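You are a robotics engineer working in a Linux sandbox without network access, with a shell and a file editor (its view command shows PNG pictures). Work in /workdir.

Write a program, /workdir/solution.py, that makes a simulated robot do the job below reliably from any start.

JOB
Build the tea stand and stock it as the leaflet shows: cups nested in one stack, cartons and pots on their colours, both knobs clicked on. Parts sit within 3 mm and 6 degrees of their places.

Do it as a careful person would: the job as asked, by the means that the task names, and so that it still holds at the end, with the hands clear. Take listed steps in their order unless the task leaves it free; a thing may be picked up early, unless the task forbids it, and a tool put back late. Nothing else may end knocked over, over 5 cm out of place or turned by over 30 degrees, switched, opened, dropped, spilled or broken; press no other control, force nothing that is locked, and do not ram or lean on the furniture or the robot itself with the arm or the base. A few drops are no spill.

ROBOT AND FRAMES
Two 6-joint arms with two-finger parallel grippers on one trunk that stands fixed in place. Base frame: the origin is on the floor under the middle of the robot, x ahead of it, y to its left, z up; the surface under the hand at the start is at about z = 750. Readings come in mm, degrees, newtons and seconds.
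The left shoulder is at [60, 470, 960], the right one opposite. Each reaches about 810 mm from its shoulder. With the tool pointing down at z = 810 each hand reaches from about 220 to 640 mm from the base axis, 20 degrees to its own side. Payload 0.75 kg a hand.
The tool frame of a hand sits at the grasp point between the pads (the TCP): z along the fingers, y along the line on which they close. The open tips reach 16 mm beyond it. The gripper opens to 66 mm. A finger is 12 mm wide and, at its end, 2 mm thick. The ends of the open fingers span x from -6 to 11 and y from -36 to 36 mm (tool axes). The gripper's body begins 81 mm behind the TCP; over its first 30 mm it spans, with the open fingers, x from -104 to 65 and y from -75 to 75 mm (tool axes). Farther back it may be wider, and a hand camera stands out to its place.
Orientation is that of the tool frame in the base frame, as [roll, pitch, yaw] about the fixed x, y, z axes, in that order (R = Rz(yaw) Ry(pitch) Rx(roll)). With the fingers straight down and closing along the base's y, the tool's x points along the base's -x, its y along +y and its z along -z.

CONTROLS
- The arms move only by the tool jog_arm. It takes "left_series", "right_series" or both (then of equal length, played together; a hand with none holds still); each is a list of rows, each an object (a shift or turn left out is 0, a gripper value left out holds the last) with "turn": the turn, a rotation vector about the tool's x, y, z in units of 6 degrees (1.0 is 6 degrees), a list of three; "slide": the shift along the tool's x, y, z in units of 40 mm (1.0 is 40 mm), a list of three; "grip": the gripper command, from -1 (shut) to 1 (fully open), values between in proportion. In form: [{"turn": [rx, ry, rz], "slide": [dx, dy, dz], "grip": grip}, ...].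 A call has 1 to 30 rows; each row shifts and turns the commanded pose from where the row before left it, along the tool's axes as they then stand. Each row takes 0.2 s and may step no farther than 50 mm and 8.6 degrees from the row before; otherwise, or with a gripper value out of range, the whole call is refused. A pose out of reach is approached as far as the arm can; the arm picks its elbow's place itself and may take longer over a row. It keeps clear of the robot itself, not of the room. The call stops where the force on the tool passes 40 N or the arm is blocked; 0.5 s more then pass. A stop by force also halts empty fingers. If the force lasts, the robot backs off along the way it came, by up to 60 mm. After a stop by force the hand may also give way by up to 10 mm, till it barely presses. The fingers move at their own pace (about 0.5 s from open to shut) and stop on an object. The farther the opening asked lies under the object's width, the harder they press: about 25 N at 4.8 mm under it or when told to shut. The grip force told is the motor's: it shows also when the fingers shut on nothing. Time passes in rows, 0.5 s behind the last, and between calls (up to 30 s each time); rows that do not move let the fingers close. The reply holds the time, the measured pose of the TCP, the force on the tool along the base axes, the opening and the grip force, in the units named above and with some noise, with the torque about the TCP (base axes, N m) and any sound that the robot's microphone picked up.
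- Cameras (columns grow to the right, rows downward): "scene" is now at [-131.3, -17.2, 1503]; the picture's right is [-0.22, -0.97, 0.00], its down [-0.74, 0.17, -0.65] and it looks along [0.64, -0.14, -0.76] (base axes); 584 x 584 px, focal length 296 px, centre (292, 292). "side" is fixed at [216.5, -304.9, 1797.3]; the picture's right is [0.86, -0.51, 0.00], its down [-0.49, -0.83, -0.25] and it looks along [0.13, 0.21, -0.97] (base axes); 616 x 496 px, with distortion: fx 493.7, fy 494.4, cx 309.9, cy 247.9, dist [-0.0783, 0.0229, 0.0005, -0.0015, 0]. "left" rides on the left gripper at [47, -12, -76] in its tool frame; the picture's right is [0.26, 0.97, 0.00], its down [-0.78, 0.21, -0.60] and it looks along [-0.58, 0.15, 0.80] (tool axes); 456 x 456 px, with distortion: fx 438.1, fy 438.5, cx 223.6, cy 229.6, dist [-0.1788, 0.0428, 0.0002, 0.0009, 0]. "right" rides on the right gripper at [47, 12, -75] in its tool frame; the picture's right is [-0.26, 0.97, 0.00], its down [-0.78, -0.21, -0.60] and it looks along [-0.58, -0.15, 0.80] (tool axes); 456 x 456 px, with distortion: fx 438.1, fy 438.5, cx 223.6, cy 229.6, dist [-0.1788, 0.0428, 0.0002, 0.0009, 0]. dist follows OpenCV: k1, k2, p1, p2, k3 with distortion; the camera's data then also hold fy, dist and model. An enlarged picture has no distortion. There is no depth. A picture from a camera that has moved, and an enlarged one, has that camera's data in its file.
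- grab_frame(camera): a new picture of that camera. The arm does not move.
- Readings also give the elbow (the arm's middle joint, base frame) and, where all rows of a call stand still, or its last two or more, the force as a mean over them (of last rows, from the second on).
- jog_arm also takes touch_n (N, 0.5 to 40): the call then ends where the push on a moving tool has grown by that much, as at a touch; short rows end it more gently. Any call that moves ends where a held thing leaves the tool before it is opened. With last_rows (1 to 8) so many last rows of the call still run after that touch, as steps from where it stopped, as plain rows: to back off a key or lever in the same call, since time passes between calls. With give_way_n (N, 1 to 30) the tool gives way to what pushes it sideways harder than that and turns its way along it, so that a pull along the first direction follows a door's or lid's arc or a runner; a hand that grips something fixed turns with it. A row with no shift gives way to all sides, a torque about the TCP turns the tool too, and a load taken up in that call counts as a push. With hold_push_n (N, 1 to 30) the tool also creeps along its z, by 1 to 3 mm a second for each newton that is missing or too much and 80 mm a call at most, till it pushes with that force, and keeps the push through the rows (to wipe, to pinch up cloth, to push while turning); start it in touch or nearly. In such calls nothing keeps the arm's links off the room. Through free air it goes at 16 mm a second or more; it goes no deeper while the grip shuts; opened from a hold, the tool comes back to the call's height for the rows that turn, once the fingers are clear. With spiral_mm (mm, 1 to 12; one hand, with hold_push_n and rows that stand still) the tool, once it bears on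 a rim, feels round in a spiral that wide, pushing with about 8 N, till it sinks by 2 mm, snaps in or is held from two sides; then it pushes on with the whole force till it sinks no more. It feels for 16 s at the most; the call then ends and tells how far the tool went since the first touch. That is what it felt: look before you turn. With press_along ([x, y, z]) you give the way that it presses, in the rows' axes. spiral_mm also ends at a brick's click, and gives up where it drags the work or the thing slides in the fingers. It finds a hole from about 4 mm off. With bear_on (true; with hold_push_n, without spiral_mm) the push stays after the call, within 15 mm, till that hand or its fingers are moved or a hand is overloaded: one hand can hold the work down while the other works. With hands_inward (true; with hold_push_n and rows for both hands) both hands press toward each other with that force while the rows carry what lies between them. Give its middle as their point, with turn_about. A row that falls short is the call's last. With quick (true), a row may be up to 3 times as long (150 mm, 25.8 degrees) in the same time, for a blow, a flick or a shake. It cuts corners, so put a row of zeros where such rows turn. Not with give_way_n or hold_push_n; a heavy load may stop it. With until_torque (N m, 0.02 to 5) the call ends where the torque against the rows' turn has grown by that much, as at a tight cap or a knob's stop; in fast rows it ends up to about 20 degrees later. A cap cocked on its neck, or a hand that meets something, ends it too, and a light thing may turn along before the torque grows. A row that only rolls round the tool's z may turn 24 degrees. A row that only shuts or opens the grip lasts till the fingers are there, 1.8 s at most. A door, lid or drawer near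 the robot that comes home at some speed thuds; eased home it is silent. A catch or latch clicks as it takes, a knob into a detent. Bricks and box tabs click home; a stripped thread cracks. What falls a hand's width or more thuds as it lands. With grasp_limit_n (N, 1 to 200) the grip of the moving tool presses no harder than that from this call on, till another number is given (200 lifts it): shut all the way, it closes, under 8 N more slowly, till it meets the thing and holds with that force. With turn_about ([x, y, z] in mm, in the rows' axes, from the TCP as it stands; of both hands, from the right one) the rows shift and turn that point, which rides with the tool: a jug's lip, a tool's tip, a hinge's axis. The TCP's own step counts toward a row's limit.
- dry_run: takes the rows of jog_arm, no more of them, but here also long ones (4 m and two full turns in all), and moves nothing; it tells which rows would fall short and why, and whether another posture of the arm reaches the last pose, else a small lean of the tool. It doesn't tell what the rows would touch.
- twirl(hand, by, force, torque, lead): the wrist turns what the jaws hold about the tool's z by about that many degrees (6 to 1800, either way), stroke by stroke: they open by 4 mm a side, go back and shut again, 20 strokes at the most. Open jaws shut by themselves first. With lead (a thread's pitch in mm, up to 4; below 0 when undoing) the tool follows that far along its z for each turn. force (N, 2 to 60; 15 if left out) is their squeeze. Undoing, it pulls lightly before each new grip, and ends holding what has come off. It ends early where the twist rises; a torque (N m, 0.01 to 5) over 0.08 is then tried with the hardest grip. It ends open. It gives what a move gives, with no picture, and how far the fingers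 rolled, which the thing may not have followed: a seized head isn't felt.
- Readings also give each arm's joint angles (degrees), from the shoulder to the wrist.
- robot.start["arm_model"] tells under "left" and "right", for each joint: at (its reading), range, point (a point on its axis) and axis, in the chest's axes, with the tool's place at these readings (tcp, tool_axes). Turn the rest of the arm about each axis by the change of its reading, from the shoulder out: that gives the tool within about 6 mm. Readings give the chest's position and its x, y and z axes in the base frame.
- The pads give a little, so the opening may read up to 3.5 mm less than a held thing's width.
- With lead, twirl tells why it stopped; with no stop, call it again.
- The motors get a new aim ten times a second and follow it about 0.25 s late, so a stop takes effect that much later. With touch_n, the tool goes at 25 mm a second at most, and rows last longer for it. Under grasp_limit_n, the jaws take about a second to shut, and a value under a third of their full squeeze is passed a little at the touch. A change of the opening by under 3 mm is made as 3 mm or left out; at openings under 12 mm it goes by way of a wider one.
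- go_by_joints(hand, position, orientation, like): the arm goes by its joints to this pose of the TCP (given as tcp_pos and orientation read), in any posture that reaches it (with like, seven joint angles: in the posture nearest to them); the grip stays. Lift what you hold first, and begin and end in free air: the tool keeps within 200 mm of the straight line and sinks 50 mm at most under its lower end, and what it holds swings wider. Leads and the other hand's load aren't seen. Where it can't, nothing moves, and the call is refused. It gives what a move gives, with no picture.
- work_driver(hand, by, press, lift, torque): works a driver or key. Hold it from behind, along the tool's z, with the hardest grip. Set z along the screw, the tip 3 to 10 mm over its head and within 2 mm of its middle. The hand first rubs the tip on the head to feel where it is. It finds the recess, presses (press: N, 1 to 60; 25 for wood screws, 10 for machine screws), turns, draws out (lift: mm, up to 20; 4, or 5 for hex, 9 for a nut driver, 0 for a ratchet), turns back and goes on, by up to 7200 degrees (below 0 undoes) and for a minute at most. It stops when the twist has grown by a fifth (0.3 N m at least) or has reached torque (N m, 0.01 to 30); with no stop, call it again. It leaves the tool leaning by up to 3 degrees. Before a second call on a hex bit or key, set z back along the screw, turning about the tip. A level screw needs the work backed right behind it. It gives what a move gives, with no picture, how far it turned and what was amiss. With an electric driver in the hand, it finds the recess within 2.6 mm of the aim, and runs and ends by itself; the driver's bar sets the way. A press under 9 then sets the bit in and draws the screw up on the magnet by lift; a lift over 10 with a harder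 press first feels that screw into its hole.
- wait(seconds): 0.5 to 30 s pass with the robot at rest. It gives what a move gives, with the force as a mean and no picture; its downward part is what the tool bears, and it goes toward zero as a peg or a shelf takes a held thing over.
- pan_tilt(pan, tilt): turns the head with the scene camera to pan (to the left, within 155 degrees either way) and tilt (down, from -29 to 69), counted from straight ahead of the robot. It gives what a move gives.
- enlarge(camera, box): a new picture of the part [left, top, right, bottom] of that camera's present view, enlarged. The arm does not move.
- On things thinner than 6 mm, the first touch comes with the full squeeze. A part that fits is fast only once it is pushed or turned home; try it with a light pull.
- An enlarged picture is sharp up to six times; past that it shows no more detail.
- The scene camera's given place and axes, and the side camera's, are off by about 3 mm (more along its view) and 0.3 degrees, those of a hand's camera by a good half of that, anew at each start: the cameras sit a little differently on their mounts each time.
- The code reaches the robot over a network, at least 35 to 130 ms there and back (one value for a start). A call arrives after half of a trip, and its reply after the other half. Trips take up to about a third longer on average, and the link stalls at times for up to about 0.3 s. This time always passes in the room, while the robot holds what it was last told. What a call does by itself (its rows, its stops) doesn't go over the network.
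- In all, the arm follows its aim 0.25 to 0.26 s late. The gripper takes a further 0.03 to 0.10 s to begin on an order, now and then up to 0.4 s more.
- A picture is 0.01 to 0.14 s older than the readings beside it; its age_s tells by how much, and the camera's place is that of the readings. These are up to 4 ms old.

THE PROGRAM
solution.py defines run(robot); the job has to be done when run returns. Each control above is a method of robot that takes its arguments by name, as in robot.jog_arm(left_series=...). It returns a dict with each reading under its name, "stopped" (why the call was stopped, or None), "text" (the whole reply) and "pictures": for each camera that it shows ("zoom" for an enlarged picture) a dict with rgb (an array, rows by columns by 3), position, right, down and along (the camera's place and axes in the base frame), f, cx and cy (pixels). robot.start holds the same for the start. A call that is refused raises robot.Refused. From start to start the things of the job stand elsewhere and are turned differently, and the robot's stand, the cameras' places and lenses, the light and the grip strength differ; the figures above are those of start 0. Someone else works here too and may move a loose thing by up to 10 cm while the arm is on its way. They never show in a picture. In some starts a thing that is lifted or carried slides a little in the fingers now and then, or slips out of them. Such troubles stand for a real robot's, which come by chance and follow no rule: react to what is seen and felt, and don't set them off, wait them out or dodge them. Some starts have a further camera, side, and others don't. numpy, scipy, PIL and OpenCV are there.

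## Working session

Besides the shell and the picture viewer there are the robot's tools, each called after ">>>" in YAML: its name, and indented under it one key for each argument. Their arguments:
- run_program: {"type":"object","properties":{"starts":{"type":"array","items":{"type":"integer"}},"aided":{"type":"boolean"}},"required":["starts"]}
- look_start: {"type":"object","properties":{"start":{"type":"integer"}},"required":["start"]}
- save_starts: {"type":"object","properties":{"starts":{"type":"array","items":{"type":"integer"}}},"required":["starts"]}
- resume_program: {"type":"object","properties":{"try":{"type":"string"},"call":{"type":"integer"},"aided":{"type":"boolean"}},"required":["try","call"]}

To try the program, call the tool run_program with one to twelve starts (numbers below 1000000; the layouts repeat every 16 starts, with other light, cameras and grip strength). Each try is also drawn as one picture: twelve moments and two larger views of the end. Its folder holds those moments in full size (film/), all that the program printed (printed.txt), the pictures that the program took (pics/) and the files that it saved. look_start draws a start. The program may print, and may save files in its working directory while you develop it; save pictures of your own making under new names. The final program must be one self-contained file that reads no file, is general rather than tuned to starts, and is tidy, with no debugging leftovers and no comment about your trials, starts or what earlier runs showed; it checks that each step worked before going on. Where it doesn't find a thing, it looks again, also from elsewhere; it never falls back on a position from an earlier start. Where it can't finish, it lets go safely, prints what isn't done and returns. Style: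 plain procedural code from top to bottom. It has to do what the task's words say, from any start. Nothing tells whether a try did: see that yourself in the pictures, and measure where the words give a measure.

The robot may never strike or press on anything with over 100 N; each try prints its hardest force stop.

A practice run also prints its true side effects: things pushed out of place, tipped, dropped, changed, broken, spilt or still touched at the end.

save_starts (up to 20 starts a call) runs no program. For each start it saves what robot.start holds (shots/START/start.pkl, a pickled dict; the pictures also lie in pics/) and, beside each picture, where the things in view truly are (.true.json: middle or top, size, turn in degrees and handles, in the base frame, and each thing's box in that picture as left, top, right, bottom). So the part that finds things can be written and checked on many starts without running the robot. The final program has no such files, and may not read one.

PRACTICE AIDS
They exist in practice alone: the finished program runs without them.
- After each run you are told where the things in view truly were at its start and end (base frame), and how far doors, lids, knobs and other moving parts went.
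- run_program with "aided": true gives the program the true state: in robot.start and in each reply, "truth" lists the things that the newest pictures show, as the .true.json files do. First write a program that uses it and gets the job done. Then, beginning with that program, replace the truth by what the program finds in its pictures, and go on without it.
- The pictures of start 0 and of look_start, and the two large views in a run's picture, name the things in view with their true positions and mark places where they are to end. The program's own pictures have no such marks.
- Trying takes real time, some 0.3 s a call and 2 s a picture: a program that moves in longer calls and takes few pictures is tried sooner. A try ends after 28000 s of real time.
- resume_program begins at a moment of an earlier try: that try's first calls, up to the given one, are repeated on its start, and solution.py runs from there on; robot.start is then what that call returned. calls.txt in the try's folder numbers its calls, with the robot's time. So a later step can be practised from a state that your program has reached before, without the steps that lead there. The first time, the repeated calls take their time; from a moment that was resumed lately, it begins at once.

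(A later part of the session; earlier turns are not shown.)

```bash
cd /workdir; cat src/60_plan.py src/50_look.py
```

```text
# ---------------------------------------------------------------- grasps
# A spot is where the middle of the pads lies on a thing: x, y, z, the turn and the roll of the line on which the
# fingers close, the width that they meet, and how little that hold is liked.

def spots_of(kind):
    if kind == "wall":
        return [(x, 0, 42, 0, 0, 6, (x / 70) ** 2) for x in (0, -22, 22, -68, 68, -95, 95, -115, 115)]
    if kind == "divider":
        return [(x, 0, z, 0, 0, 6, (x / 70) ** 2 + cost) for x in (0, -16, 16, -32, 32, -45, 45) for z, cost in ((50, 0), (57, 0.5))]
    if kind == "panel":
        places = ((0, 118), (12, 116), (23, 98), (34, 78), (44, 58))
        return [(side * x, 0, z, 0, 0, 6, (x / 70) ** 2) for x, z in places for side in (1, -1) if x or side > 0]
    if kind == "rail":
        holds = ((0, 10.5, 0), (-11, 8, 0.4), (11, 8, 0.4), (-22, 7, 1), (22, 7, 1), (-30, 7, 1.8), (30, 7, 1.8))
        return [(side * x, 0, z, 0, roll, 24 + abs(roll) / 15, (x / 45) ** 2 + cost) for roll, z, cost in holds
                for x in (0, 20, 40, 55, 70, 110, 125, 140) for side in (1, -1) if x or side > 0]
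    if kind in CARTONS:
        spots = [(0, y, z, 90, 0, 56, abs(y) / 15 + cost) for y in (0, -4, 4) for z, cost in ((63, 0), (69, 0.3), (73, 1))]
        return spots + [(x, 0, 63, 0, 0, 22, (x / 30) ** 2) for x in (0, -14, 14)]
    if kind in POTS:
        return [(0, 0, 56, 0, 0, 34, 0), (0, 0, 63, 0, 0, 34, 0.4)]
    if kind == "cup":       # pinched by its wall, so that it stays round
        return [(0, side * 29, 58.5, 0, -side * 6.8, 2, 0) for side in (1, -1)]
    return [(0, 0, 13, 0, 0, 20, 0), (0, 0, 15, 0, 0, 20, 0.6)]


def grasps_of(kind):
    """All poses of the tool, in a thing's axes, that take it with the palm clear of it."""
    body = SHAPES[kind]
    if "grasps" not in body:
        body["grasps"] = []
        palms = np.vstack([skin(arm["palm"]["shape"])[::3] for arm in ARMS.values()])
        for (x, y, z, yaw, roll, width, cost), lean in itertools.product(spots_of(kind), np.arange(-67.5, 68, 7.5)):
            T = flat(x, y, z, yaw) @ pose(rotation=turn((roll, 0, 0)) @ turn((0, lean + 180, 0))) @ pose(-PAD)
            if distance_to(body, np.eye(4), apply(T, palms)).min() > 8:
                depth = body["high"][2] - apply(T, finger_points(width))[:, 2].min()
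                if kind == "cup":
                    sizes = dict(opening=20, release=18, widest=6.5, cost=cost + (lean / 40) ** 2 + max(abs(lean) - 45, 0) / 10)
                else:
                    sizes = dict(opening=min(width + (12 if roll else 18), 66), release=min(width + 10, 66), widest=width + 1.2,
                                 cost=cost + (lean / 77.5) ** 2)
                body["grasps"].append(dict(sizes, T=T, roll=roll, width=width, depth=depth))
    return body["grasps"]


def twins(thing, T):
    """The poses in which a thing looks the same as in T."""
    return np.array([T @ flat(0, 0, 0, yaw) for yaw in range(0, 360, 15 if thing["shape"]["round"] else 180)])


# ---------------------------------------------------------------- choosing arms and grasps
# A site is one end of a transfer for one arm: it knows the tool's poses for each grasp and each twin of the thing's pose.

def entry_height(thing, T, land):
    """How far above its place a thing is clear of all that stands near."""
    return 10 - min(height_over(land, apply(T, skin(thing["shape"])))[2], 0)


def site(arm, thing, T, land, grasps, taking):
    places = twins(thing, T)
    poses = places[None] @ np.array([grasp["T"] for grasp in grasps])[:, None]
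    if not taking:      # a rolled hand's lower finger meets the table before the thing does
        poses[..., 2, 3] += [[abs(grasp["roll"]) / 2] for grasp in grasps]
    above = poses.copy()
    above[..., 2, 3] += HOVER + (np.array([[grasp["depth"]] for grasp in grasps]) if taking else entry_height(thing, T, land) - 10)
    q = joints_for(arm, poses)
    bounds = strain(arm, q) + strain(arm, joints_for(arm, above)) + 0.2 * (q[..., 3] / 150) ** 2 + 0.2 * (q[..., 5] / 150) ** 2
    for failed in thing["failed"] if taking else ():
        bounds += 1.5 * np.exp(5 * (np.einsum("gtij,ij->gt", poses[..., :3, :3], failed) - 3))
    return dict(arm=arm, land=land, grasps=grasps, places=places, poses=poses, q=q, bounds=bounds, taking=taking, rated={})


def rate(end, index):
    """The cost of a grasp at a site, with the room that it leaves, and the twin pose for which that holds."""
    if index not in end["rated"]:
        grasp, best = end["grasps"][index], (np.inf, None)
        widest = grasp["opening"] if end["taking"] else grasp["release"]
        fingers = np.vstack([finger_points(opening) for opening in np.linspace(grasp["width"], widest, 3)])
        for twin in np.argsort(end["bounds"][index]):
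            if end["bounds"][index, twin] >= best[0]:
                break
            finger_room = room(end["land"], apply(end["poses"][index, twin], fingers))
            arm_room = room(end["land"], arm_points(end["arm"], end["q"][index, twin])) if finger_room > 1 else 0
            if arm_room > 4:
                cost = end["bounds"][index, twin] + 3 / finger_room + 12 / arm_room - 15 / MARGINS[-1]
                best = min(best, (cost, end["places"][twin]), key=lambda item: item[0])
        end["rated"][index] = best
    return end["rated"][index]


def best_grasps(ends, count=1, limit=np.inf):
    """The best grasps that serve at all these sites, as (cost, index) pairs."""
    grasps = ends[0]["grasps"]
    bounds = np.array([grasp["cost"] for grasp in grasps]) + sum(end["bounds"].min(1) for end in ends)
    found = []
    for index in np.argsort(bounds):
        if bounds[index] >= (found[-1][0] if len(found) == count else limit):
            break
        cost = grasps[index]["cost"]
        for end in ends:
            cost = cost + rate(end, index)[0] if cost < limit else np.inf
        if cost < limit:
            found = sorted(found + [(cost, index)])[:count]
    return found


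def transfer(cost, source, target, index):
    return dict(cost=cost, arm=source["arm"], grasp=source["grasps"][index], start=rate(source, index)[1], end=rate(target, index)[1])


def free_places(thing, land):
    """Poses on the tray or the table in which a thing would stand well apart from all others."""
    tray, places = where(THINGS["tray"]), []
    if thing["kind"] in PLATES:
        holders = [tray @ flat(x, y, 0) for x in (-110, 110) for y in (-145.7, -92.8)]
        return [T for T in holders if height_over(land, apply(T, skin(thing["shape"])))[2] > -10.5]
    foot = skin(thing["shape"])[skin(thing["shape"])[:, 2] < 12]
    for x, y, yaw in itertools.product(range(-540, 541, 45), range(-160, 121, 40), (0,) if thing["shape"]["round"] else range(0, 180, 30)):
        local = flat(x, y, 0 if abs(x) < 372 else TABLE_Z - TRAY_Z, yaw)
        points = apply(local, foot)
        if abs(points[:, 0]).max() < 600 and points[:, 1].min() > -205 and height_over(land, apply(tray, points))[-1] > -1:
            places.append(tray @ local)
    return places


def plan_relay(thing, sources, targets, land):
    """The first of two transfers, by way of a free place, or None."""
    firsts, seconds = ([(end, best_grasps([end], 14)) for end in ends] for ends in (sources, targets))
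    found = []
    for T in free_places(thing, land):
        halves = [[(end, [index for _, index in good], np.array([cost for cost, _ in good]),
                    site(end["arm"], thing, T, land, [end["grasps"][index] for _, index in good], not end["taking"]))
                   for end, good in ends if good] for ends in (firsts, seconds)]
        if all(halves):
            found.append((sum(min((costs + stop["bounds"].min(1)).min() for _, _, costs, stop in half) for half in halves), halves))
    best = dict(cost=np.inf)
    for bound, halves in sorted(found, key=lambda item: item[0])[:40]:
        if bound < best["cost"]:
            first, second = (min(((cost + rate(stop, k)[0], end, indices[k], rate(stop, k)[1]) for end, indices, costs, stop in half
                                  for k, cost in enumerate(costs)), key=lambda item: item[0]) for half in halves)
            if first[0] + second[0] < best["cost"]:
                _, end, index, place = first
                best = dict(cost=first[0] + second[0], arm=end["arm"], grasp=end["grasps"][index], start=rate(end, index)[1], end=place)
    return best if "arm" in best else None


def sites_for(thing, goal):
    land, grasps = relief(without=thing), grasps_of(thing["kind"])
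    return land, *([site(arm, thing, T, land, grasps, T is not goal) for arm in ARMS.values()] for T in (where(thing), goal))


def plan_direct(sources, targets):
    found = [transfer(cost, *ends, index) for ends in zip(sources, targets) for cost, index in best_grasps(ends)]
    return min(found, key=lambda plan: plan["cost"], default=None)


# ---------------------------------------------------------------- looking

def take(camera, points=None):
    """A view of a camera: the whole picture, or enlarged so that it just shows the given points."""
    eye, wide = (STATE["scene"] if camera == "scene" else ARMS[camera]["camera"]), STATE["wide"][camera]
    size = np.array(wide["rgb"].shape[1::-1])
    if points is not None:
        X = apply(inverse(where(eye)), points)
        pixels = project(wide, X[X[:, 2] > 20])
    if points is None or not len(pixels) or np.ptp(pixels, axis=0).max() > 0.8 * size.min():
        reply = STATE["robot"].grab_frame(camera=camera)
    else:
        half = max(np.ptp(pixels, axis=0).max() / 2, size.min() / 11.5)
        middle = np.clip((pixels.min(0) + pixels.max(0)) / 2, half, size - half)
        box = np.r_[np.ceil(middle - half), np.floor(middle + half)].astype(int).tolist()
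        reply = STATE["robot"].enlarge(camera=camera, box=box)
    picture = reply["pictures"].get("zoom") or reply["pictures"][camera]
    if "left_tcp_pos" in reply:
        note_reply(reply)
    if camera == "scene":
        eye["on"]["T"] = stated_pose(picture)
    return dict(picture, frame=eye, camera=camera, robot=[body for arm in ARMS.values() for body in bodies_of(arm)])


def frozen(view):
    """A view that stays of use after the robot has moved on."""
    tray = THINGS["tray"]
    return dict(view, frame=frame(inverse(where(tray)) @ where(view["frame"]), tray),
                robot=[frame(where(body), shape=body["shape"]) for body in view["robot"]])


def around(T, x, y, z):
    """The corners of a box in the axes of a pose."""
    return apply(T, list(itertools.product(x, y, z)))


def observe(views, things=None):
    """Fits the known things and the arms to views taken together, unless the fit turns out a bad one."""
    things = known_things() if things is None else things
    for thing in things:
        loosen(thing, (0.08, 0.08, 0.03, 0.02, 0.02, 0.03))
    fingers = [finger for view in views if view["camera"] in ARMS and "dist" in view for finger in ARMS[view["camera"]]["fingers"]]
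    memory = remember()
    groups = fit(views, things + fingers)
    judged = [g for g in groups if g["thing"]["slot"] is not None]
    bad = [view for view in views if agreement(judged, view=view)[0] < 0.35]
    if bad:
        restore(memory)
        rest = [view for view in views if not any(view is b for b in bad)]
        return observe(rest, things) if rest else []
    return groups


def observe_anew(views, thing, f, guesses, sigmas):
    """Observes, and if the thing's edges agree poorly, tries other poses of the frame that carries it.

    Returns the share of its edges that are found in the end. A fit that finds few of them is not kept."""
    before, found = remember(), []
    share, count = agreement(observe(views), thing)
    if share > 0.6:
        return share
    after = remember()
    for T in guesses:
        restore(before)
        f["T"] = T
        loosen(f, sigmas)
        found.append((agreement(fit(views, [thing]), thing)[1], f["T"]))
    most, T = max(found, key=lambda item: item[0])
    restore(after)
    if most > 1.4 * count + 10:
        restore(before)
        f["T"] = T
        loosen(f, np.minimum(sigmas, 1))
        share = agreement(observe(views), thing)[0]
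    if share < SEEN:
        restore(before)
        observe(views, [t for t in known_things() if t is not thing])
    return share


def surroundings(thing, T, margin=25):
    low, high = thing["shape"]["low"] - margin, thing["shape"]["high"] + margin
    return around(T, *zip(low, high))


def find_base():
    """Looks at the base, and seeks it all round its last place if it is not there. The parts on it go along."""
    base = THINGS["base"]
    cameras = ["scene"] + [hand for hand, arm in ARMS.items() if arm["resting"]]
    views = [take(camera, surroundings(base, where(base), 70)) for camera in cameras]
    guesses = [base["T"] @ flat(x, y, 0) for x, y in itertools.product(range(-90, 91, 30), repeat=2) if np.hypot(x, y) < 110]
    observe_anew(views, base, base, guesses, (12, 12, 0, 0, 0, 5))


def base_in_doubt(views):
    """Whether the views miss many of the base's edges where they should show them."""
    memory = remember()
    groups = fit(views, [THINGS["base"]])
    restore(memory)
    return sum(len(g["good"]) for g in groups) > 40 and agreement(groups)[0] < 0.6


def forget_moved(groups):
    """Forgets the loose things that the groups should show and do not. Returns whether there were any."""
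    loose = [t for t in known_things() if t["on"] is THINGS["tray"] and t["kind"] != "base"]
    moved = [t for t in loose if sum(len(g["good"]) for g in groups if g["thing"] is t) > 40 and agreement(groups, t)[0] < 0.25]
    for thing in moved:
        thing["known"] = False
    return bool(moved)


# ---------------------------------------------------------------- finding things anywhere on the table

def likeness(logs, colours):
    """How well log colours fit expected ones, from 0 to 1, whatever the shading."""
    gap = logs - colours
    shade, slack = gap.mean(-1), 0.09 + 0.35 * colours.std(-1)
    return np.exp(-0.5 * (3 * gap.var(-1) / slack ** 2 + (np.maximum(abs(shade) - 0.3, 0) / 0.3) ** 2))


def explain(view, thing=None):
    """Adds coarse cells to a view: their log colours without the cast, how far known things explain them, and their depth.

    With a thing, only the cells that show this newly found thing are renewed."""
    C, things = where(view["frame"]), known_things()
    if thing is None:
        logs = np.log(cv2.resize(view["rgb"], None, fx=1 / CELL, fy=1 / CELL, interpolation=cv2.INTER_AREA) + np.float32(DARK))
        pixels = (np.mgrid[:logs.shape[0], :logs.shape[1]][::-1].reshape(2, -1).T + 0.5) * CELL
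        view["rays"] = sight(view, pixels) @ C[:3, :3].T
    depth, owner, colour = cast([(b["shape"], where(b)) for b in ([thing] if thing else things + view["robot"])], C[:3, 3], view["rays"])
    if thing is None:
        gap = logs.reshape(-1, 3) - colour
        teal = np.isfinite(gap[:, 0]) & (colour @ (-1, 0, 1) > 0.25)
        casts = [np.median(gap[part], axis=0) for part in (teal, np.isfinite(gap[:, 0]) & ~teal) if part.sum() > 100]
        view["logs"] = logs - np.float32(np.mean(casts, axis=0) if casts else 0)
        robot = (owner >= len(things)).reshape(logs.shape[:2]).astype(np.uint8)
        view["depth"] = np.where(cv2.dilate(robot, np.ones((5, 5))), 0, depth.reshape(robot.shape)).astype(np.float32)
        explained = np.nan_to_num(likeness(view["logs"], colour.reshape(logs.shape)), nan=0.7)
        view["explained"] = cv2.dilate(explained.astype(np.float32), np.ones((2, 2)))
    else:
        nearer = depth.reshape(view["depth"].shape) < view["depth"]
        view["depth"][nearer] = depth[nearer.ravel()]
        view["explained"][nearer] = 1


def evidence(view, body):
    """For each cell, how much it speaks for an unknown thing of this shape's colours (up to 1) or against it."""
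    match = np.max([likeness(view["logs"], np.log(np.multiply(c, 0.8) + DARK)) for c in body["colours"]], axis=0)
    return ((0.15 + 0.85 * match) * (1 - view["explained"]) - 0.3 * (1 - match) * view["explained"]).astype(np.float32)


def candidates(thing, views, resting, yaws, pitch=4.0):
    """Poses on the tray's plane at which a thing would fill unexplained patches of its colour, with their scores."""
    xs, ys = np.arange(-520, 520, pitch), np.arange(-250, 220, pitch)
    tray, body = where(THINGS["tray"]), thing["shape"]
    levels = np.linspace(0, min(apply(resting, body["corners"])[:, 2].max(), body["height"]), 9)[1::2]
    reach = np.arange(-int(body["radius"] / pitch) - 4, int(body["radius"] / pitch) + 5) * pitch
    grid = apply(tray, np.stack(np.meshgrid(xs, ys, levels), -1).reshape(-1, 3))
    total, seen = np.zeros((2, len(ys), len(xs) * len(levels)), np.float32)
    for view in views:
        X = apply(inverse(where(view["frame"])), grid).astype(np.float32)
        X[:, 2] = np.maximum(X[:, 2], 1)
        pixels = project(view, X).reshape(len(ys), -1, 2)
        weight = (read_pixels(view["depth"], pixels / CELL) > norm(X, axis=1).reshape(seen.shape) - 8) & in_picture(view, pixels)
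        total += weight * read_pixels(evidence(view, body), pixels / CELL)
        seen += weight
    layers = (total / (seen + 0.5)).reshape(len(ys), len(xs), -1)
    scores = np.zeros((len(yaws), len(ys), len(xs)))
    for (turned, yaw), (layer, z) in itertools.product(enumerate(yaws), enumerate(levels)):
        gap = distance_to(body, flat(0, 0, 0, yaw) @ resting, np.dstack(np.meshgrid(reach, reach, z)).reshape(-1, 3))
        inside, outside = gap < 1, (gap > 5) & (gap < 13)
        for image, area, weight in ((layers[..., layer], inside, 1), (np.maximum(layers[..., layer], 0), outside, -0.7)):
            kernel = area.reshape(len(reach), -1) / max(area.sum(), 1)
            scores[turned] += weight * cv2.filter2D(image, -1, kernel) / len(levels)
    best, turned = scores.max(0), scores.argmax(0)
    found = []
    for row, column in np.argwhere((best == cv2.dilate(best, np.ones((7, 7)))) & (best > 0.08)):
        x, y = xs[column], ys[row]
        floor = 0 if abs(x) < 372 and -190 < y < 130 else TABLE_Z - TRAY_Z
        found.append((best[row, column], tray @ flat(x, y, floor, yaws[turned[row, column]]) @ resting))
    return sorted(found, key=lambda item: -item[0])


def try_pose(thing, T, sigmas, views):
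    """Fits a thing from a guessed pose. Returns the share of its edges that the views then show, and their number."""
    put(thing, T, THINGS["tray"], sigmas)
    thing["known"] = True
    return agreement(fit(views, [thing]), thing)


def best_pose(thing, guesses, sigmas, views):
    """Fits a thing from the best of several guessed poses. Returns whether it is known now."""
    memory, outcomes = remember(), []
    for T in guesses:
        share, count = try_pose(thing, T, sigmas, views)
        outcomes.append((share * count, share, remember()))
        restore(memory)
    _, share, best = max(outcomes, key=lambda outcome: outcome[0])
    restore(best if share > 0.5 else memory)
    return share > 0.5


def find_again(thing, views):
    """Looks for a lost thing where it was last believed to be."""
    memory = remember()
    loosen(thing, (2, 2, 1, 1, 1, 2))
    thing["known"] = True
    share, count = agreement(fit(views, [thing]), thing)
    if share < 0.55 or count < 25:
        restore(memory)


def find(thing, views):
    """Looks in explained views for a thing that stands anywhere on the table. Returns whether it is known now."""
    thing["known"] = False
    yaws = [0] if thing["shape"]["round"] else np.arange(0, 180, 12)
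    memory, best, merit = remember(), None, 0.0
    for score, T in candidates(thing, views, np.eye(4), yaws)[:4]:
        if score > merit:
            share, count = try_pose(thing, T, (5, 5, 0.5, 0.2, 0.2, 0.2 if thing["shape"]["round"] else 8), views)
            if share > 0.45 and count > 8 and score * share > merit:
                best, merit = remember(), score * share
            restore(memory)
    if best:
        restore(best)
        for view in views:
            explain(view, thing)
    return thing["known"]


# ---------------------------------------------------------------- the first survey

def tray_in(view):
    """The pose of the tray by the outline of its colour, or None."""
    logs = np.log(cv2.GaussianBlur(view["rgb"], (0, 0), 1) + np.float32(DARK))
    teal = (logs[..., 1] - logs[..., 0] > 0.25) & (logs[..., 2] - logs[..., 0] > 0.25) & (abs(logs[..., 2] - logs[..., 1]) < 0.35)
    teal = cv2.morphologyEx(teal.astype(np.uint8), cv2.MORPH_OPEN, np.ones((2, 2)), anchor=(0, 0))
    C = where(view["frame"])
    rays = sight(view, np.argwhere(teal)[:, ::-1] + 1.5) @ C[:3, :3].T
    rays = rays[rays[:, 2] < -0.1]
    points = (C[:2, 3] + rays[:, :2] * ((TRAY_Z + 3 - C[2, 3]) / rays[:, 2:])).astype(np.float32)
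    for radius in (520, 450, 420) if len(points) > 200 else ():
        centre = np.percentile(points, (3, 97), axis=0).mean(0)
        points = points[norm(points - centre, axis=1) < radius]
        middle, (width, depth), angle = cv2.minAreaRect(points)
        if abs(max(width, depth) - 744) < 50 and abs(min(width, depth) - 320) < 50:
            return flat(*middle, TRAY_Z, (angle if width > depth else angle + 90) % 180 - 180) @ pose((0, 30, 0))
    return None


def table_views():
    """Three enlarged views of the scene camera that cover the tray and the table round it."""
    tray = where(THINGS["tray"])
    return [take("scene", around(tray, (x - 150, x + 150), (-270, 160), (0, 60))) for x in (-270, 0, 270)]


def calibrate(arm):
    """Finds how a hand's camera sits on its mount, by the fingers' edges at two openings. Returns the share of them found."""
    views = []
    for opening in (20, 46):
        set_opening(arm, opening)
        views.append(dict(take(arm["name"]), robot=[dict(finger) for finger in arm["fingers"]]))
    memory, outcomes = remember(), []
    for shift in [(0, 0, 0), *itertools.product((-3, 3), repeat=3)]:
        restore(memory)
        arm["camera"]["T"] = pose(shift) @ arm["mount"]
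        prior, drift = STATE["covariance"], np.zeros(len(STATE["covariance"]))
        for schedule in ((2.5, 1.5), (2.0, 1.3, 1.0, 0.8)):
            groups = [group for view in views for group in expected_edges(view, view["robot"])]
            if groups and len(schedule) == 2:
                search(groups, prior, drift)
            if groups:
                STATE["covariance"] = refine(groups, prior, drift, schedule)
        outcomes.append((*agreement(groups), remember()))
    share, count, best = max(outcomes, key=lambda outcome: outcome[1])
    restore(best if share > 0.6 and count > 60 else memory)
    return share if count > 60 else 0.0


def set_up_things():
    for name, kind, _ in [("tray", "tray", None), ("leaflet", "leaflet", None)] + PARTS:
        THINGS[name] = frame(np.eye(4), THINGS.get("tray"), np.ones(6), shape=SHAPES[kind],
                             kind=kind, name=name, play=EDGE_PLAY.get(kind, 0.1), known=False, done=False, snapped=False, failed=[])


def missing_parts():
    return [THINGS[name] for name, _, _ in PARTS if not THINGS[name]["known"]]


def find_leaflet():
    """Looks for the leaflet behind the tray, which from then on only counts as an obstacle."""
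    tray, leaflet = where(THINGS["tray"]), THINGS["leaflet"]
    views = [take("scene", around(tray, (-340, 340), (150, 350), (0, 270)))]
    guesses = [tray @ flat(x, 195, TABLE_Z - TRAY_Z, 90) for x in range(-150, 151, 50)]
    if best_pose(leaflet, guesses, (18, 25, 0.1, 0.03, 0.03, 6), views):
        leaflet.update(kind="easel", shape=SHAPES["easel"])


def find_kit():
    """Finds the tray, the wooden parts in their holders and the base. Returns whether it has."""
    tray, base = THINGS["tray"], THINGS["base"]
    for head in (None, (0, 50), (-25, 50), (25, 50)):
        if head:
            note_reply(STATE["robot"].pan_tilt(pan=head[0], tilt=head[1]))
        T = tray_in(take("scene"))
        if T is None:
            continue
        put(tray, T, None, (8, 8, 0.1, 0.02, 0.02, 1.2))
        tray["known"] = True
        holders = [THINGS[name] for name, _, home in PARTS if home is not None]
        for name, _, home in PARTS:
            if home is not None:
                put(THINGS[name], T @ home, tray, (0.8, 0.4, 0.1, 0.4, 0.05, 0.15))
                THINGS[name]["known"] = True
        views = table_views()
        if agreement(observe(views, holders))[0] < 0.5:
            continue
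        if best_pose(base, [where(tray) @ flat(0, 0, 0, yaw) for yaw in (0, 180)], (15, 8, 0.1, 0.03, 0.03, 2.5), views):
            find_leaflet()
            return True
    return False
```

```bash
cd /workdir; cat src/30_vision.py
```

```text
# ---------------------------------------------------------------- cameras

def project(picture, X):
    """Pixels of points that are given in the camera's axes."""
    x, y = X[:, 0] / X[:, 2], X[:, 1] / X[:, 2]
    if "dist" in picture:
        k1, k2, p1, p2, k3 = picture["dist"]
        r2 = np.minimum(x * x + y * y, 1.5)
        gain = 1 + r2 * (k1 + r2 * (k2 + r2 * k3))
        x, y = x * gain + 2 * p1 * x * y + p2 * (r2 + 2 * x * x), y * gain + p1 * (r2 + 2 * y * y) + 2 * p2 * x * y
    return np.c_[picture["f"] * x + picture["cx"], picture.get("fy", picture["f"]) * y + picture["cy"]]


def sight(picture, pixels):
    """Unit rays through pixels, in the camera's axes."""
    focal = np.array([picture["f"], picture.get("fy", picture["f"])])
    rays = np.c_[(pixels - (picture["cx"], picture["cy"])) / focal, np.ones(len(pixels))]
    for _ in range(6 if "dist" in picture else 0):
        rays[:, :2] += (pixels - project(picture, rays)) / focal
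    return unit(rays)


def stated_pose(picture):
    return pose(picture["position"], nearest_rotation([picture["right"], picture["down"], picture["along"]]))


def in_picture(picture, pixels, border=0):
    height, width = picture["rgb"].shape[:2]
    return np.all((pixels > border) & (pixels < (width - border, height - border)), axis=-1)


def read_pixels(image, pixels):
    where = np.ascontiguousarray(pixels - 0.5, np.float32)
    return cv2.remap(image, where, None, cv2.INTER_LINEAR, borderMode=cv2.BORDER_REPLICATE)


# ---------------------------------------------------------------- what is believed about poses
# A frame is a dict with a pose "T", given in the frame that it rides "on" or in the world. All estimated frames
# share one covariance, in which each has a slot of six numbers. A thing is a frame with a "shape".

def frame(T, on=None, sigmas=None, **more):
    f = dict(T=np.array(T, float), on=on, slot=None, **more)
    if sigmas is not None:
        size = len(STATE["covariance"])
        STATE["covariance"] = np.pad(STATE["covariance"], (0, 6))
        f.update(slot=np.arange(size, size + 6), gear=np.eye(6), total=np.zeros(6))
        FRAMES.append(f)
        loosen(f, sigmas)
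    return f


def loosen(f, sigmas, keep=1.0):
    """Adds doubt to a frame's pose, keeping the given share of its former error."""
    covariance, slot = STATE["covariance"], f["slot"]
    covariance[slot] *= keep
    covariance[:, slot] *= keep
    covariance[slot, slot] += np.square(sigmas)


def put(f, T, on, sigmas):
    """Starts a frame anew at a pose in the world."""
    f.update(T=inverse(where(on)) @ T, on=on)
    loosen(f, sigmas, keep=0)


def where(f):
    return np.eye(4) if f is None else where(f["on"]) @ f["T"]


def carriers(f):
    """The estimated frames whose poses move this one, by their slots."""
    found = {} if f["on"] is None else carriers(f["on"])
    return found if f["slot"] is None else {**found, f["slot"][0]: f}


def nudge(change):
    for f in FRAMES:
        f["T"] = f["T"] @ step(f["gear"] @ change[f["slot"]])
        f["total"] = f["total"] + change[f["slot"]]


def remember():
    return STATE["covariance"].copy(), [dict(f) for f in FRAMES]


def restore(memory):
    STATE["covariance"] = memory[0].copy()
    for f, saved in zip(FRAMES, memory[1]):
        f.update(saved)


def motion(f, against, P):
    """How points of a frame move against another, in world axes, with the slots that matter."""
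    mine, others = carriers(f), carriers(against)
    slots, columns = [], []
    for key in sorted(set(mine) ^ set(others)):
        carrier, sign = (mine[key], 1) if key in mine else (others[key], -1)
        F = where(carrier)
        spin = np.radians(np.cross(F[:3, :3].T[None], (P - F[:3, 3])[:, None])).transpose(0, 2, 1)
        columns.append(sign * np.concatenate([np.broadcast_to(F[:3, :3], spin.shape), spin], axis=2) @ carrier["gear"])
        slots.append(carrier["slot"])
    return np.concatenate(columns, axis=2), np.concatenate(slots)


def doubt_of(thing, against):
    """The standard error of a thing's corners against another frame."""
    J, slots = motion(thing, against, apply(where(thing), [thing["shape"]["low"], thing["shape"]["high"]]))
    return np.sqrt(np.einsum("nij,jk,nik->", J, STATE["covariance"][np.ix_(slots, slots)], J) / 2)


# ---------------------------------------------------------------- fitting shapes to the edges in pictures
# A view is a picture with the "frame" of its camera and the bodies of the "robot" at that time.
# A group holds the edge points of one thing in one view.

def outline_points(body, eye):
    """Edge points of a body, with the lines along which its round faces turn away from the eye."""
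    points, tangents, edges = [body["points"]], [body["tangents"]], [body["edges"]]
    for solid in body["solids"]:
        if solid["cone"] and solid["colour"] is not None:
            x, y, radius, slope = solid["cone"]
            z = np.arange(-solid["offsets"][0] + 1, solid["offsets"][1] - 0.9, EDGE_STEP)
            cosine = (radius + slope * eye[2]) / max(np.hypot(eye[0] - x, eye[1] - y), 1e-6)
            for side in (-1, 1) if abs(cosine) < 0.95 and len(z) else ():
                a = np.arctan2(eye[1] - y, eye[0] - x) + side * np.arccos(cosine)
                points.append(np.c_[x + (radius + slope * z) * np.cos(a), y + (radius + slope * z) * np.sin(a), z])
                tangents.append(np.tile(unit([slope * np.cos(a), slope * np.sin(a), 1]), (len(z), 1)))
                edges.append(np.full(len(z), ROUND_EDGE + len(edges)))
    return np.vstack(points), np.vstack(tangents), np.concatenate(edges)


def known_things():
    return [t for t in THINGS.values() if t["known"]]


def expected_edges(view, things, spacing=5.0):
    """For each thing, the edge points that this view should show, and the change of colour across each."""
    C, bodies = where(view["frame"]), known_things() + view["robot"]
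    found = []
    for thing in things:
        M = inverse(C) @ where(thing)
        eye = inverse(M)[:3, 3]
        points, tangents, edges = outline_points(thing["shape"], eye)
        X = apply(M, points)
        X[:, 2] = np.maximum(X[:, 2], 1e-3)
        pixels = project(view, X)
        along = project(view, X + 0.1 * tangents @ M[:3, :3].T) - pixels
        pitch = norm(along, axis=1) * 10 * EDGE_STEP
        run = np.floor(np.cumsum(np.minimum(pitch / spacing, 1)))
        keep = in_picture(view, pixels, 5) & (X[:, 2] > 15) & (np.diff(run, prepend=0) > 0)
        keep &= pitch > 0.25 * EDGE_STEP * view["f"] / X[:, 2]
        if keep.any():
            found.append(dict(view=view, thing=thing, points=points[keep], edges=edges[keep], pixels=pixels[keep],
                              across=unit(along[keep])[:, ::-1] * (1, -1), range=norm(X[keep], axis=1),
                              endwise=unit(np.cross(tangents, points - eye)[keep])[:, 0] ** 2))
    if not found:
        return []
    pixels, across, reach, edges = (np.concatenate([g[key] for g in found]) for key in ("pixels", "across", "range", "edges"))
    aside = np.maximum(0.4, 0.15 * view["f"] / reach)[:, None] * across
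    probes = np.vstack([pixels + k * aside + k * (2.2 * across if abs(k) > 1 else 0) / 2 for k in (-1, 1, -2, 2)])
    depth, owner, colour = cast([(b["shape"], where(b)) for b in bodies], C[:3, 3], sight(view, probes) @ C[:3, :3].T)
    depth, owner, colour = depth.reshape(4, -1), owner.reshape(4, -1), colour.reshape(4, -1, 3)
    index = np.concatenate([np.full(len(g["points"]), [b is g["thing"] for b in bodies].index(True)) for g in found])
    slack = 1.0 + 3 * norm(aside, axis=1) * reach / view["f"]
    slack = np.where(edges >= ROUND_EDGE, slack + 6, slack)
    real = ((owner[:2] == index) & (abs(depth[:2] - reach) < slack)).any(0) & (depth[:2] > reach - slack - 5).all(0)
    change = colour[1] - colour[0]
    with np.errstate(invalid="ignore"):
        size = norm(change, axis=1)
        real &= (size > 0.25) & (norm(colour[2] - colour[0], axis=1) + norm(colour[3] - colour[1], axis=1) < 0.6 * size)
    start = 0
    for group in found:
        part = slice(start, start + len(group["points"]))
        start = part.stop
        group["change"] = change[part] - SHADE * change[part].mean(1, keepdims=True)
        for key in ("points", "edges", "pixels", "across", "range", "endwise", "change"):
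            group[key] = group[key][real[part]]
    return [g for g in found if len(g["points"])]


def locate(group):
    """Sets the pixels of a group's points, and returns how they move with the numbers in its slots."""
    view = group["view"]
    C = where(view["frame"])
    P = apply(where(group["thing"]), group["points"])
    X = (P - C[:3, 3]) @ C[:3, :3]
    group["pixels"] = project(view, X)
    slope = np.stack([project(view, X + 0.01 * axis) - group["pixels"] for axis in C[:3, :3]], axis=2) * 100
    J, group["slots"] = motion(group["thing"], view["frame"], P)
    return slope @ J


def side_by_side(groups, blocks):
    """One matrix of the groups' blocks, with a column for each slot that any of them has."""
    slots = np.unique(np.concatenate([g["slots"] for g in groups]))
    rows = [np.zeros(block.shape[:-1] + slots.shape) for block in blocks]
    for row, group, block in zip(rows, groups, blocks):
        row[..., np.searchsorted(slots, group["slots"])] = block
    return np.concatenate(rows), slots


def edge_strength(group, pixels, reach, width=1.0):
    """The picture's change of colour of the expected kind, at whole steps of width pixels across each edge point."""
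    view, across = group["view"], group["across"]
    if width not in view.setdefault("smooth", {}):
        view["smooth"][width] = cv2.GaussianBlur(view["rgb"].astype(np.float32), (0, 0), 0.7 * width)
    line = pixels[:, None] + width * np.arange(-reach - 1, reach + 2)[None, :, None] * across[:, None]
    along = (across[:, ::-1] * (1, -1))[:, None]
    profile = sum(read_pixels(view["smooth"][width], line + k * along) for k in (-1.5, 0, 1.5)) / 3
    weights = unit(group["change"]) / (profile.mean(1) + DARK)
    return np.einsum("nsc,nc->ns", profile[:, 2:] - profile[:, :-2], weights) / 2


def find_edges(group, pixels, reach, doubt):
    """For each edge point, how far across it the picture's edge lies, and how clear that edge is (0 to 1)."""
    strength = edge_strength(group, pixels, reach + 1)
    middle, offsets = strength[:, 1:-1], np.arange(-reach, reach + 1)
    peak = (middle >= strength[:, :-2]) & (middle > strength[:, 2:])
    clear = np.clip(middle / (0.03 + 0.08 * norm(group["change"], axis=1))[:, None], 0, 1.5) * peak
    best = (clear * np.exp(-0.5 * (offsets / doubt) ** 2)).argmax(1)
    rows = np.arange(len(best))
    before, at, after = (strength[rows, best + k] for k in range(3))
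    fine = np.clip((before - after) / np.minimum(2 * (before - 2 * at + after), -1e-9), -0.5, 0.5)
    return offsets[best] + fine, np.clip((clear[rows, best] - 0.3) / 0.6, 0, 1)


def refine(groups, prior, drift, schedule):
    """Robust least squares on the edges. The drift is the change since the prior. Returns the new covariance."""
    for doubt in schedule:
        blocks, weights, scales = [], [], []
        for group in groups:
            blocks.append(np.einsum("ni,nij->nj", group["across"], locate(group)))
            miss, clear = find_edges(group, group["pixels"], int(2 * doubt + 1), doubt)
            blur = np.hypot(0.3, group["thing"]["play"] * group["view"]["f"] / group["range"])
            crowd = np.bincount(group["edges"])[group["edges"]]
            group.update(miss=miss, good=(clear > 0.3) & (abs(miss) < 0.5 + 2 * blur))
            weights.append(clear / blur ** 2 / (1 + crowd / 5))
            scales.append(np.hypot(0.5 * doubt, blur))
        J, slots = side_by_side(groups, blocks)
        miss, weight, scale = (np.concatenate(a) for a in ([g["miss"] for g in groups], weights, scales))
        stiffness = np.linalg.inv(prior[np.ix_(slots, slots)])
        change = np.zeros(len(slots))
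        for _ in range(4):
            w = weight / (1 + ((miss - J @ change) / scale) ** 2) ** 2
            H = (J.T * w) @ J + stiffness
            change = np.linalg.solve(H, J.T @ (w * miss) - stiffness @ drift[slots])
        gain = prior[:, slots] @ stiffness
        total = gain @ (drift[slots] + change)
        nudge(total - drift)
        drift[:] = total
    covariance = prior - gain @ (prior[slots] - np.linalg.solve(H, gain.T))
    return (covariance + covariance.T) / 2


def search(groups, covariance, drift, rounds=4, count=480):
    """Moves the frames to where the edges agree best, among poses drawn from the covariance, if these differ much."""
    some = slice(None, None, max(1, sum(len(g["points"]) for g in groups) // 260))
    J, slots = side_by_side(groups, [locate(g)[some] for g in groups])
    root = np.linalg.cholesky(covariance[np.ix_(slots, slots)] + 1e-9 * np.eye(len(slots)))
    J = J @ root
    sizes, axes = np.linalg.eigh(np.einsum("nij,nik->jk", J, J) / len(J))
    sizes, axes = np.sqrt(np.maximum(sizes[-6:], 1e-9)), axes[:, -6:]
    if norm(sizes) < 1.5:
        return False
    J = np.split(J @ axes, np.cumsum([len(g["points"][some]) for g in groups])[:-1])
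    random = np.random.default_rng(0)
    leaders, jitter = np.zeros((1, 6)), np.ones(6)
    for width in np.geomspace(np.clip(norm(sizes) / 4, 1.5, 7), 1.2, rounds):
        trials = np.repeat(leaders, count // len(leaders), axis=0)
        trials = np.vstack([leaders, trials + random.normal(size=trials.shape) * jitter])
        score = -0.004 * sum(len(slope) for slope in J) * (trials ** 2).sum(1)
        for group, slope in zip(groups, J):
            moved = group["pixels"][some] + np.einsum("nij,hj->hni", slope, trials)
            gradient = read_pixels(gradients(group["view"], width), moved)
            wanted = (group["across"][some, :, None] * unit(group["change"][some])[:, None]).reshape(-1, 6)
            wanted = wanted / (0.08 + 0.15 * norm(group["change"][some], axis=1, keepdims=True))
            score += np.tanh(np.einsum("hnc,nc->hn", gradient, wanted.astype(np.float32))).sum(1)
        leaders = trials[np.argsort(-score)[:8]]
        jitter = np.minimum(0.6, 0.6 * width / sizes)
    change = covariance[:, slots] @ np.linalg.solve(root.T, axes @ leaders[0])
    nudge(change)
    drift += change
    return True


def gradients(view, width):
    width = round(width * 2) / 2
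    if width not in view.setdefault("gradients", {}):
        smooth = cv2.GaussianBlur(np.log(view["rgb"].astype(np.float32) + DARK), (0, 0), width)
        view["gradients"][width] = np.dstack([cv2.Sobel(smooth, -1, *d, scale=width / 8) for d in ((1, 0), (0, 1))])
    return view["gradients"][width]


def fit(views, things):
    """Corrects all frames so that the things' edges lie on the pictures' edges. Well known things come first."""
    prior = covariance = STATE["covariance"]
    drift = np.zeros(len(prior))
    groups = [g for view in views for g in expected_edges(view, things)]
    steady = [t for t in things if t is THINGS["tray"] or t["slot"] is not None and doubt_of(t, THINGS["tray"]) < 2.5]
    stages = [[g for g in groups if g["view"] is view and any(g["thing"] is t for t in steady)] for view in views]
    stages += [[g for g in groups if g["thing"] is thing] for thing in things if not any(thing is t for t in steady)]
    done = []
    for stage in stages:
        done += stage
        if stage and (search(stage, covariance, drift) or len(done) == len(stage)):
            covariance = refine(done, prior, drift, (2.5, 1.5))
    groups = [g for view in views for g in expected_edges(view, things)]
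    if groups:
        STATE["covariance"] = refine(groups, prior, drift, (2.0, 1.3, 1.0, 0.8))
    return groups


def agreement(groups, thing=None, view=None):
    """The share of expected edge points that were found, and their number.

    A thing's share is low too where only its long edges are found, and none that fix it along its length."""
    groups = [g for g in groups if (thing is None or g["thing"] is thing) and (view is None or g["view"] is view)]
    good, endwise = (np.concatenate([g[key] for g in groups] + [[]]) for key in ("good", "endwise"))
    share = good.sum() / max(len(good), 1)
    return (min(share, (2 * endwise @ good + 3) / (endwise.sum() + 3)) if thing else share), int(good.sum())
```

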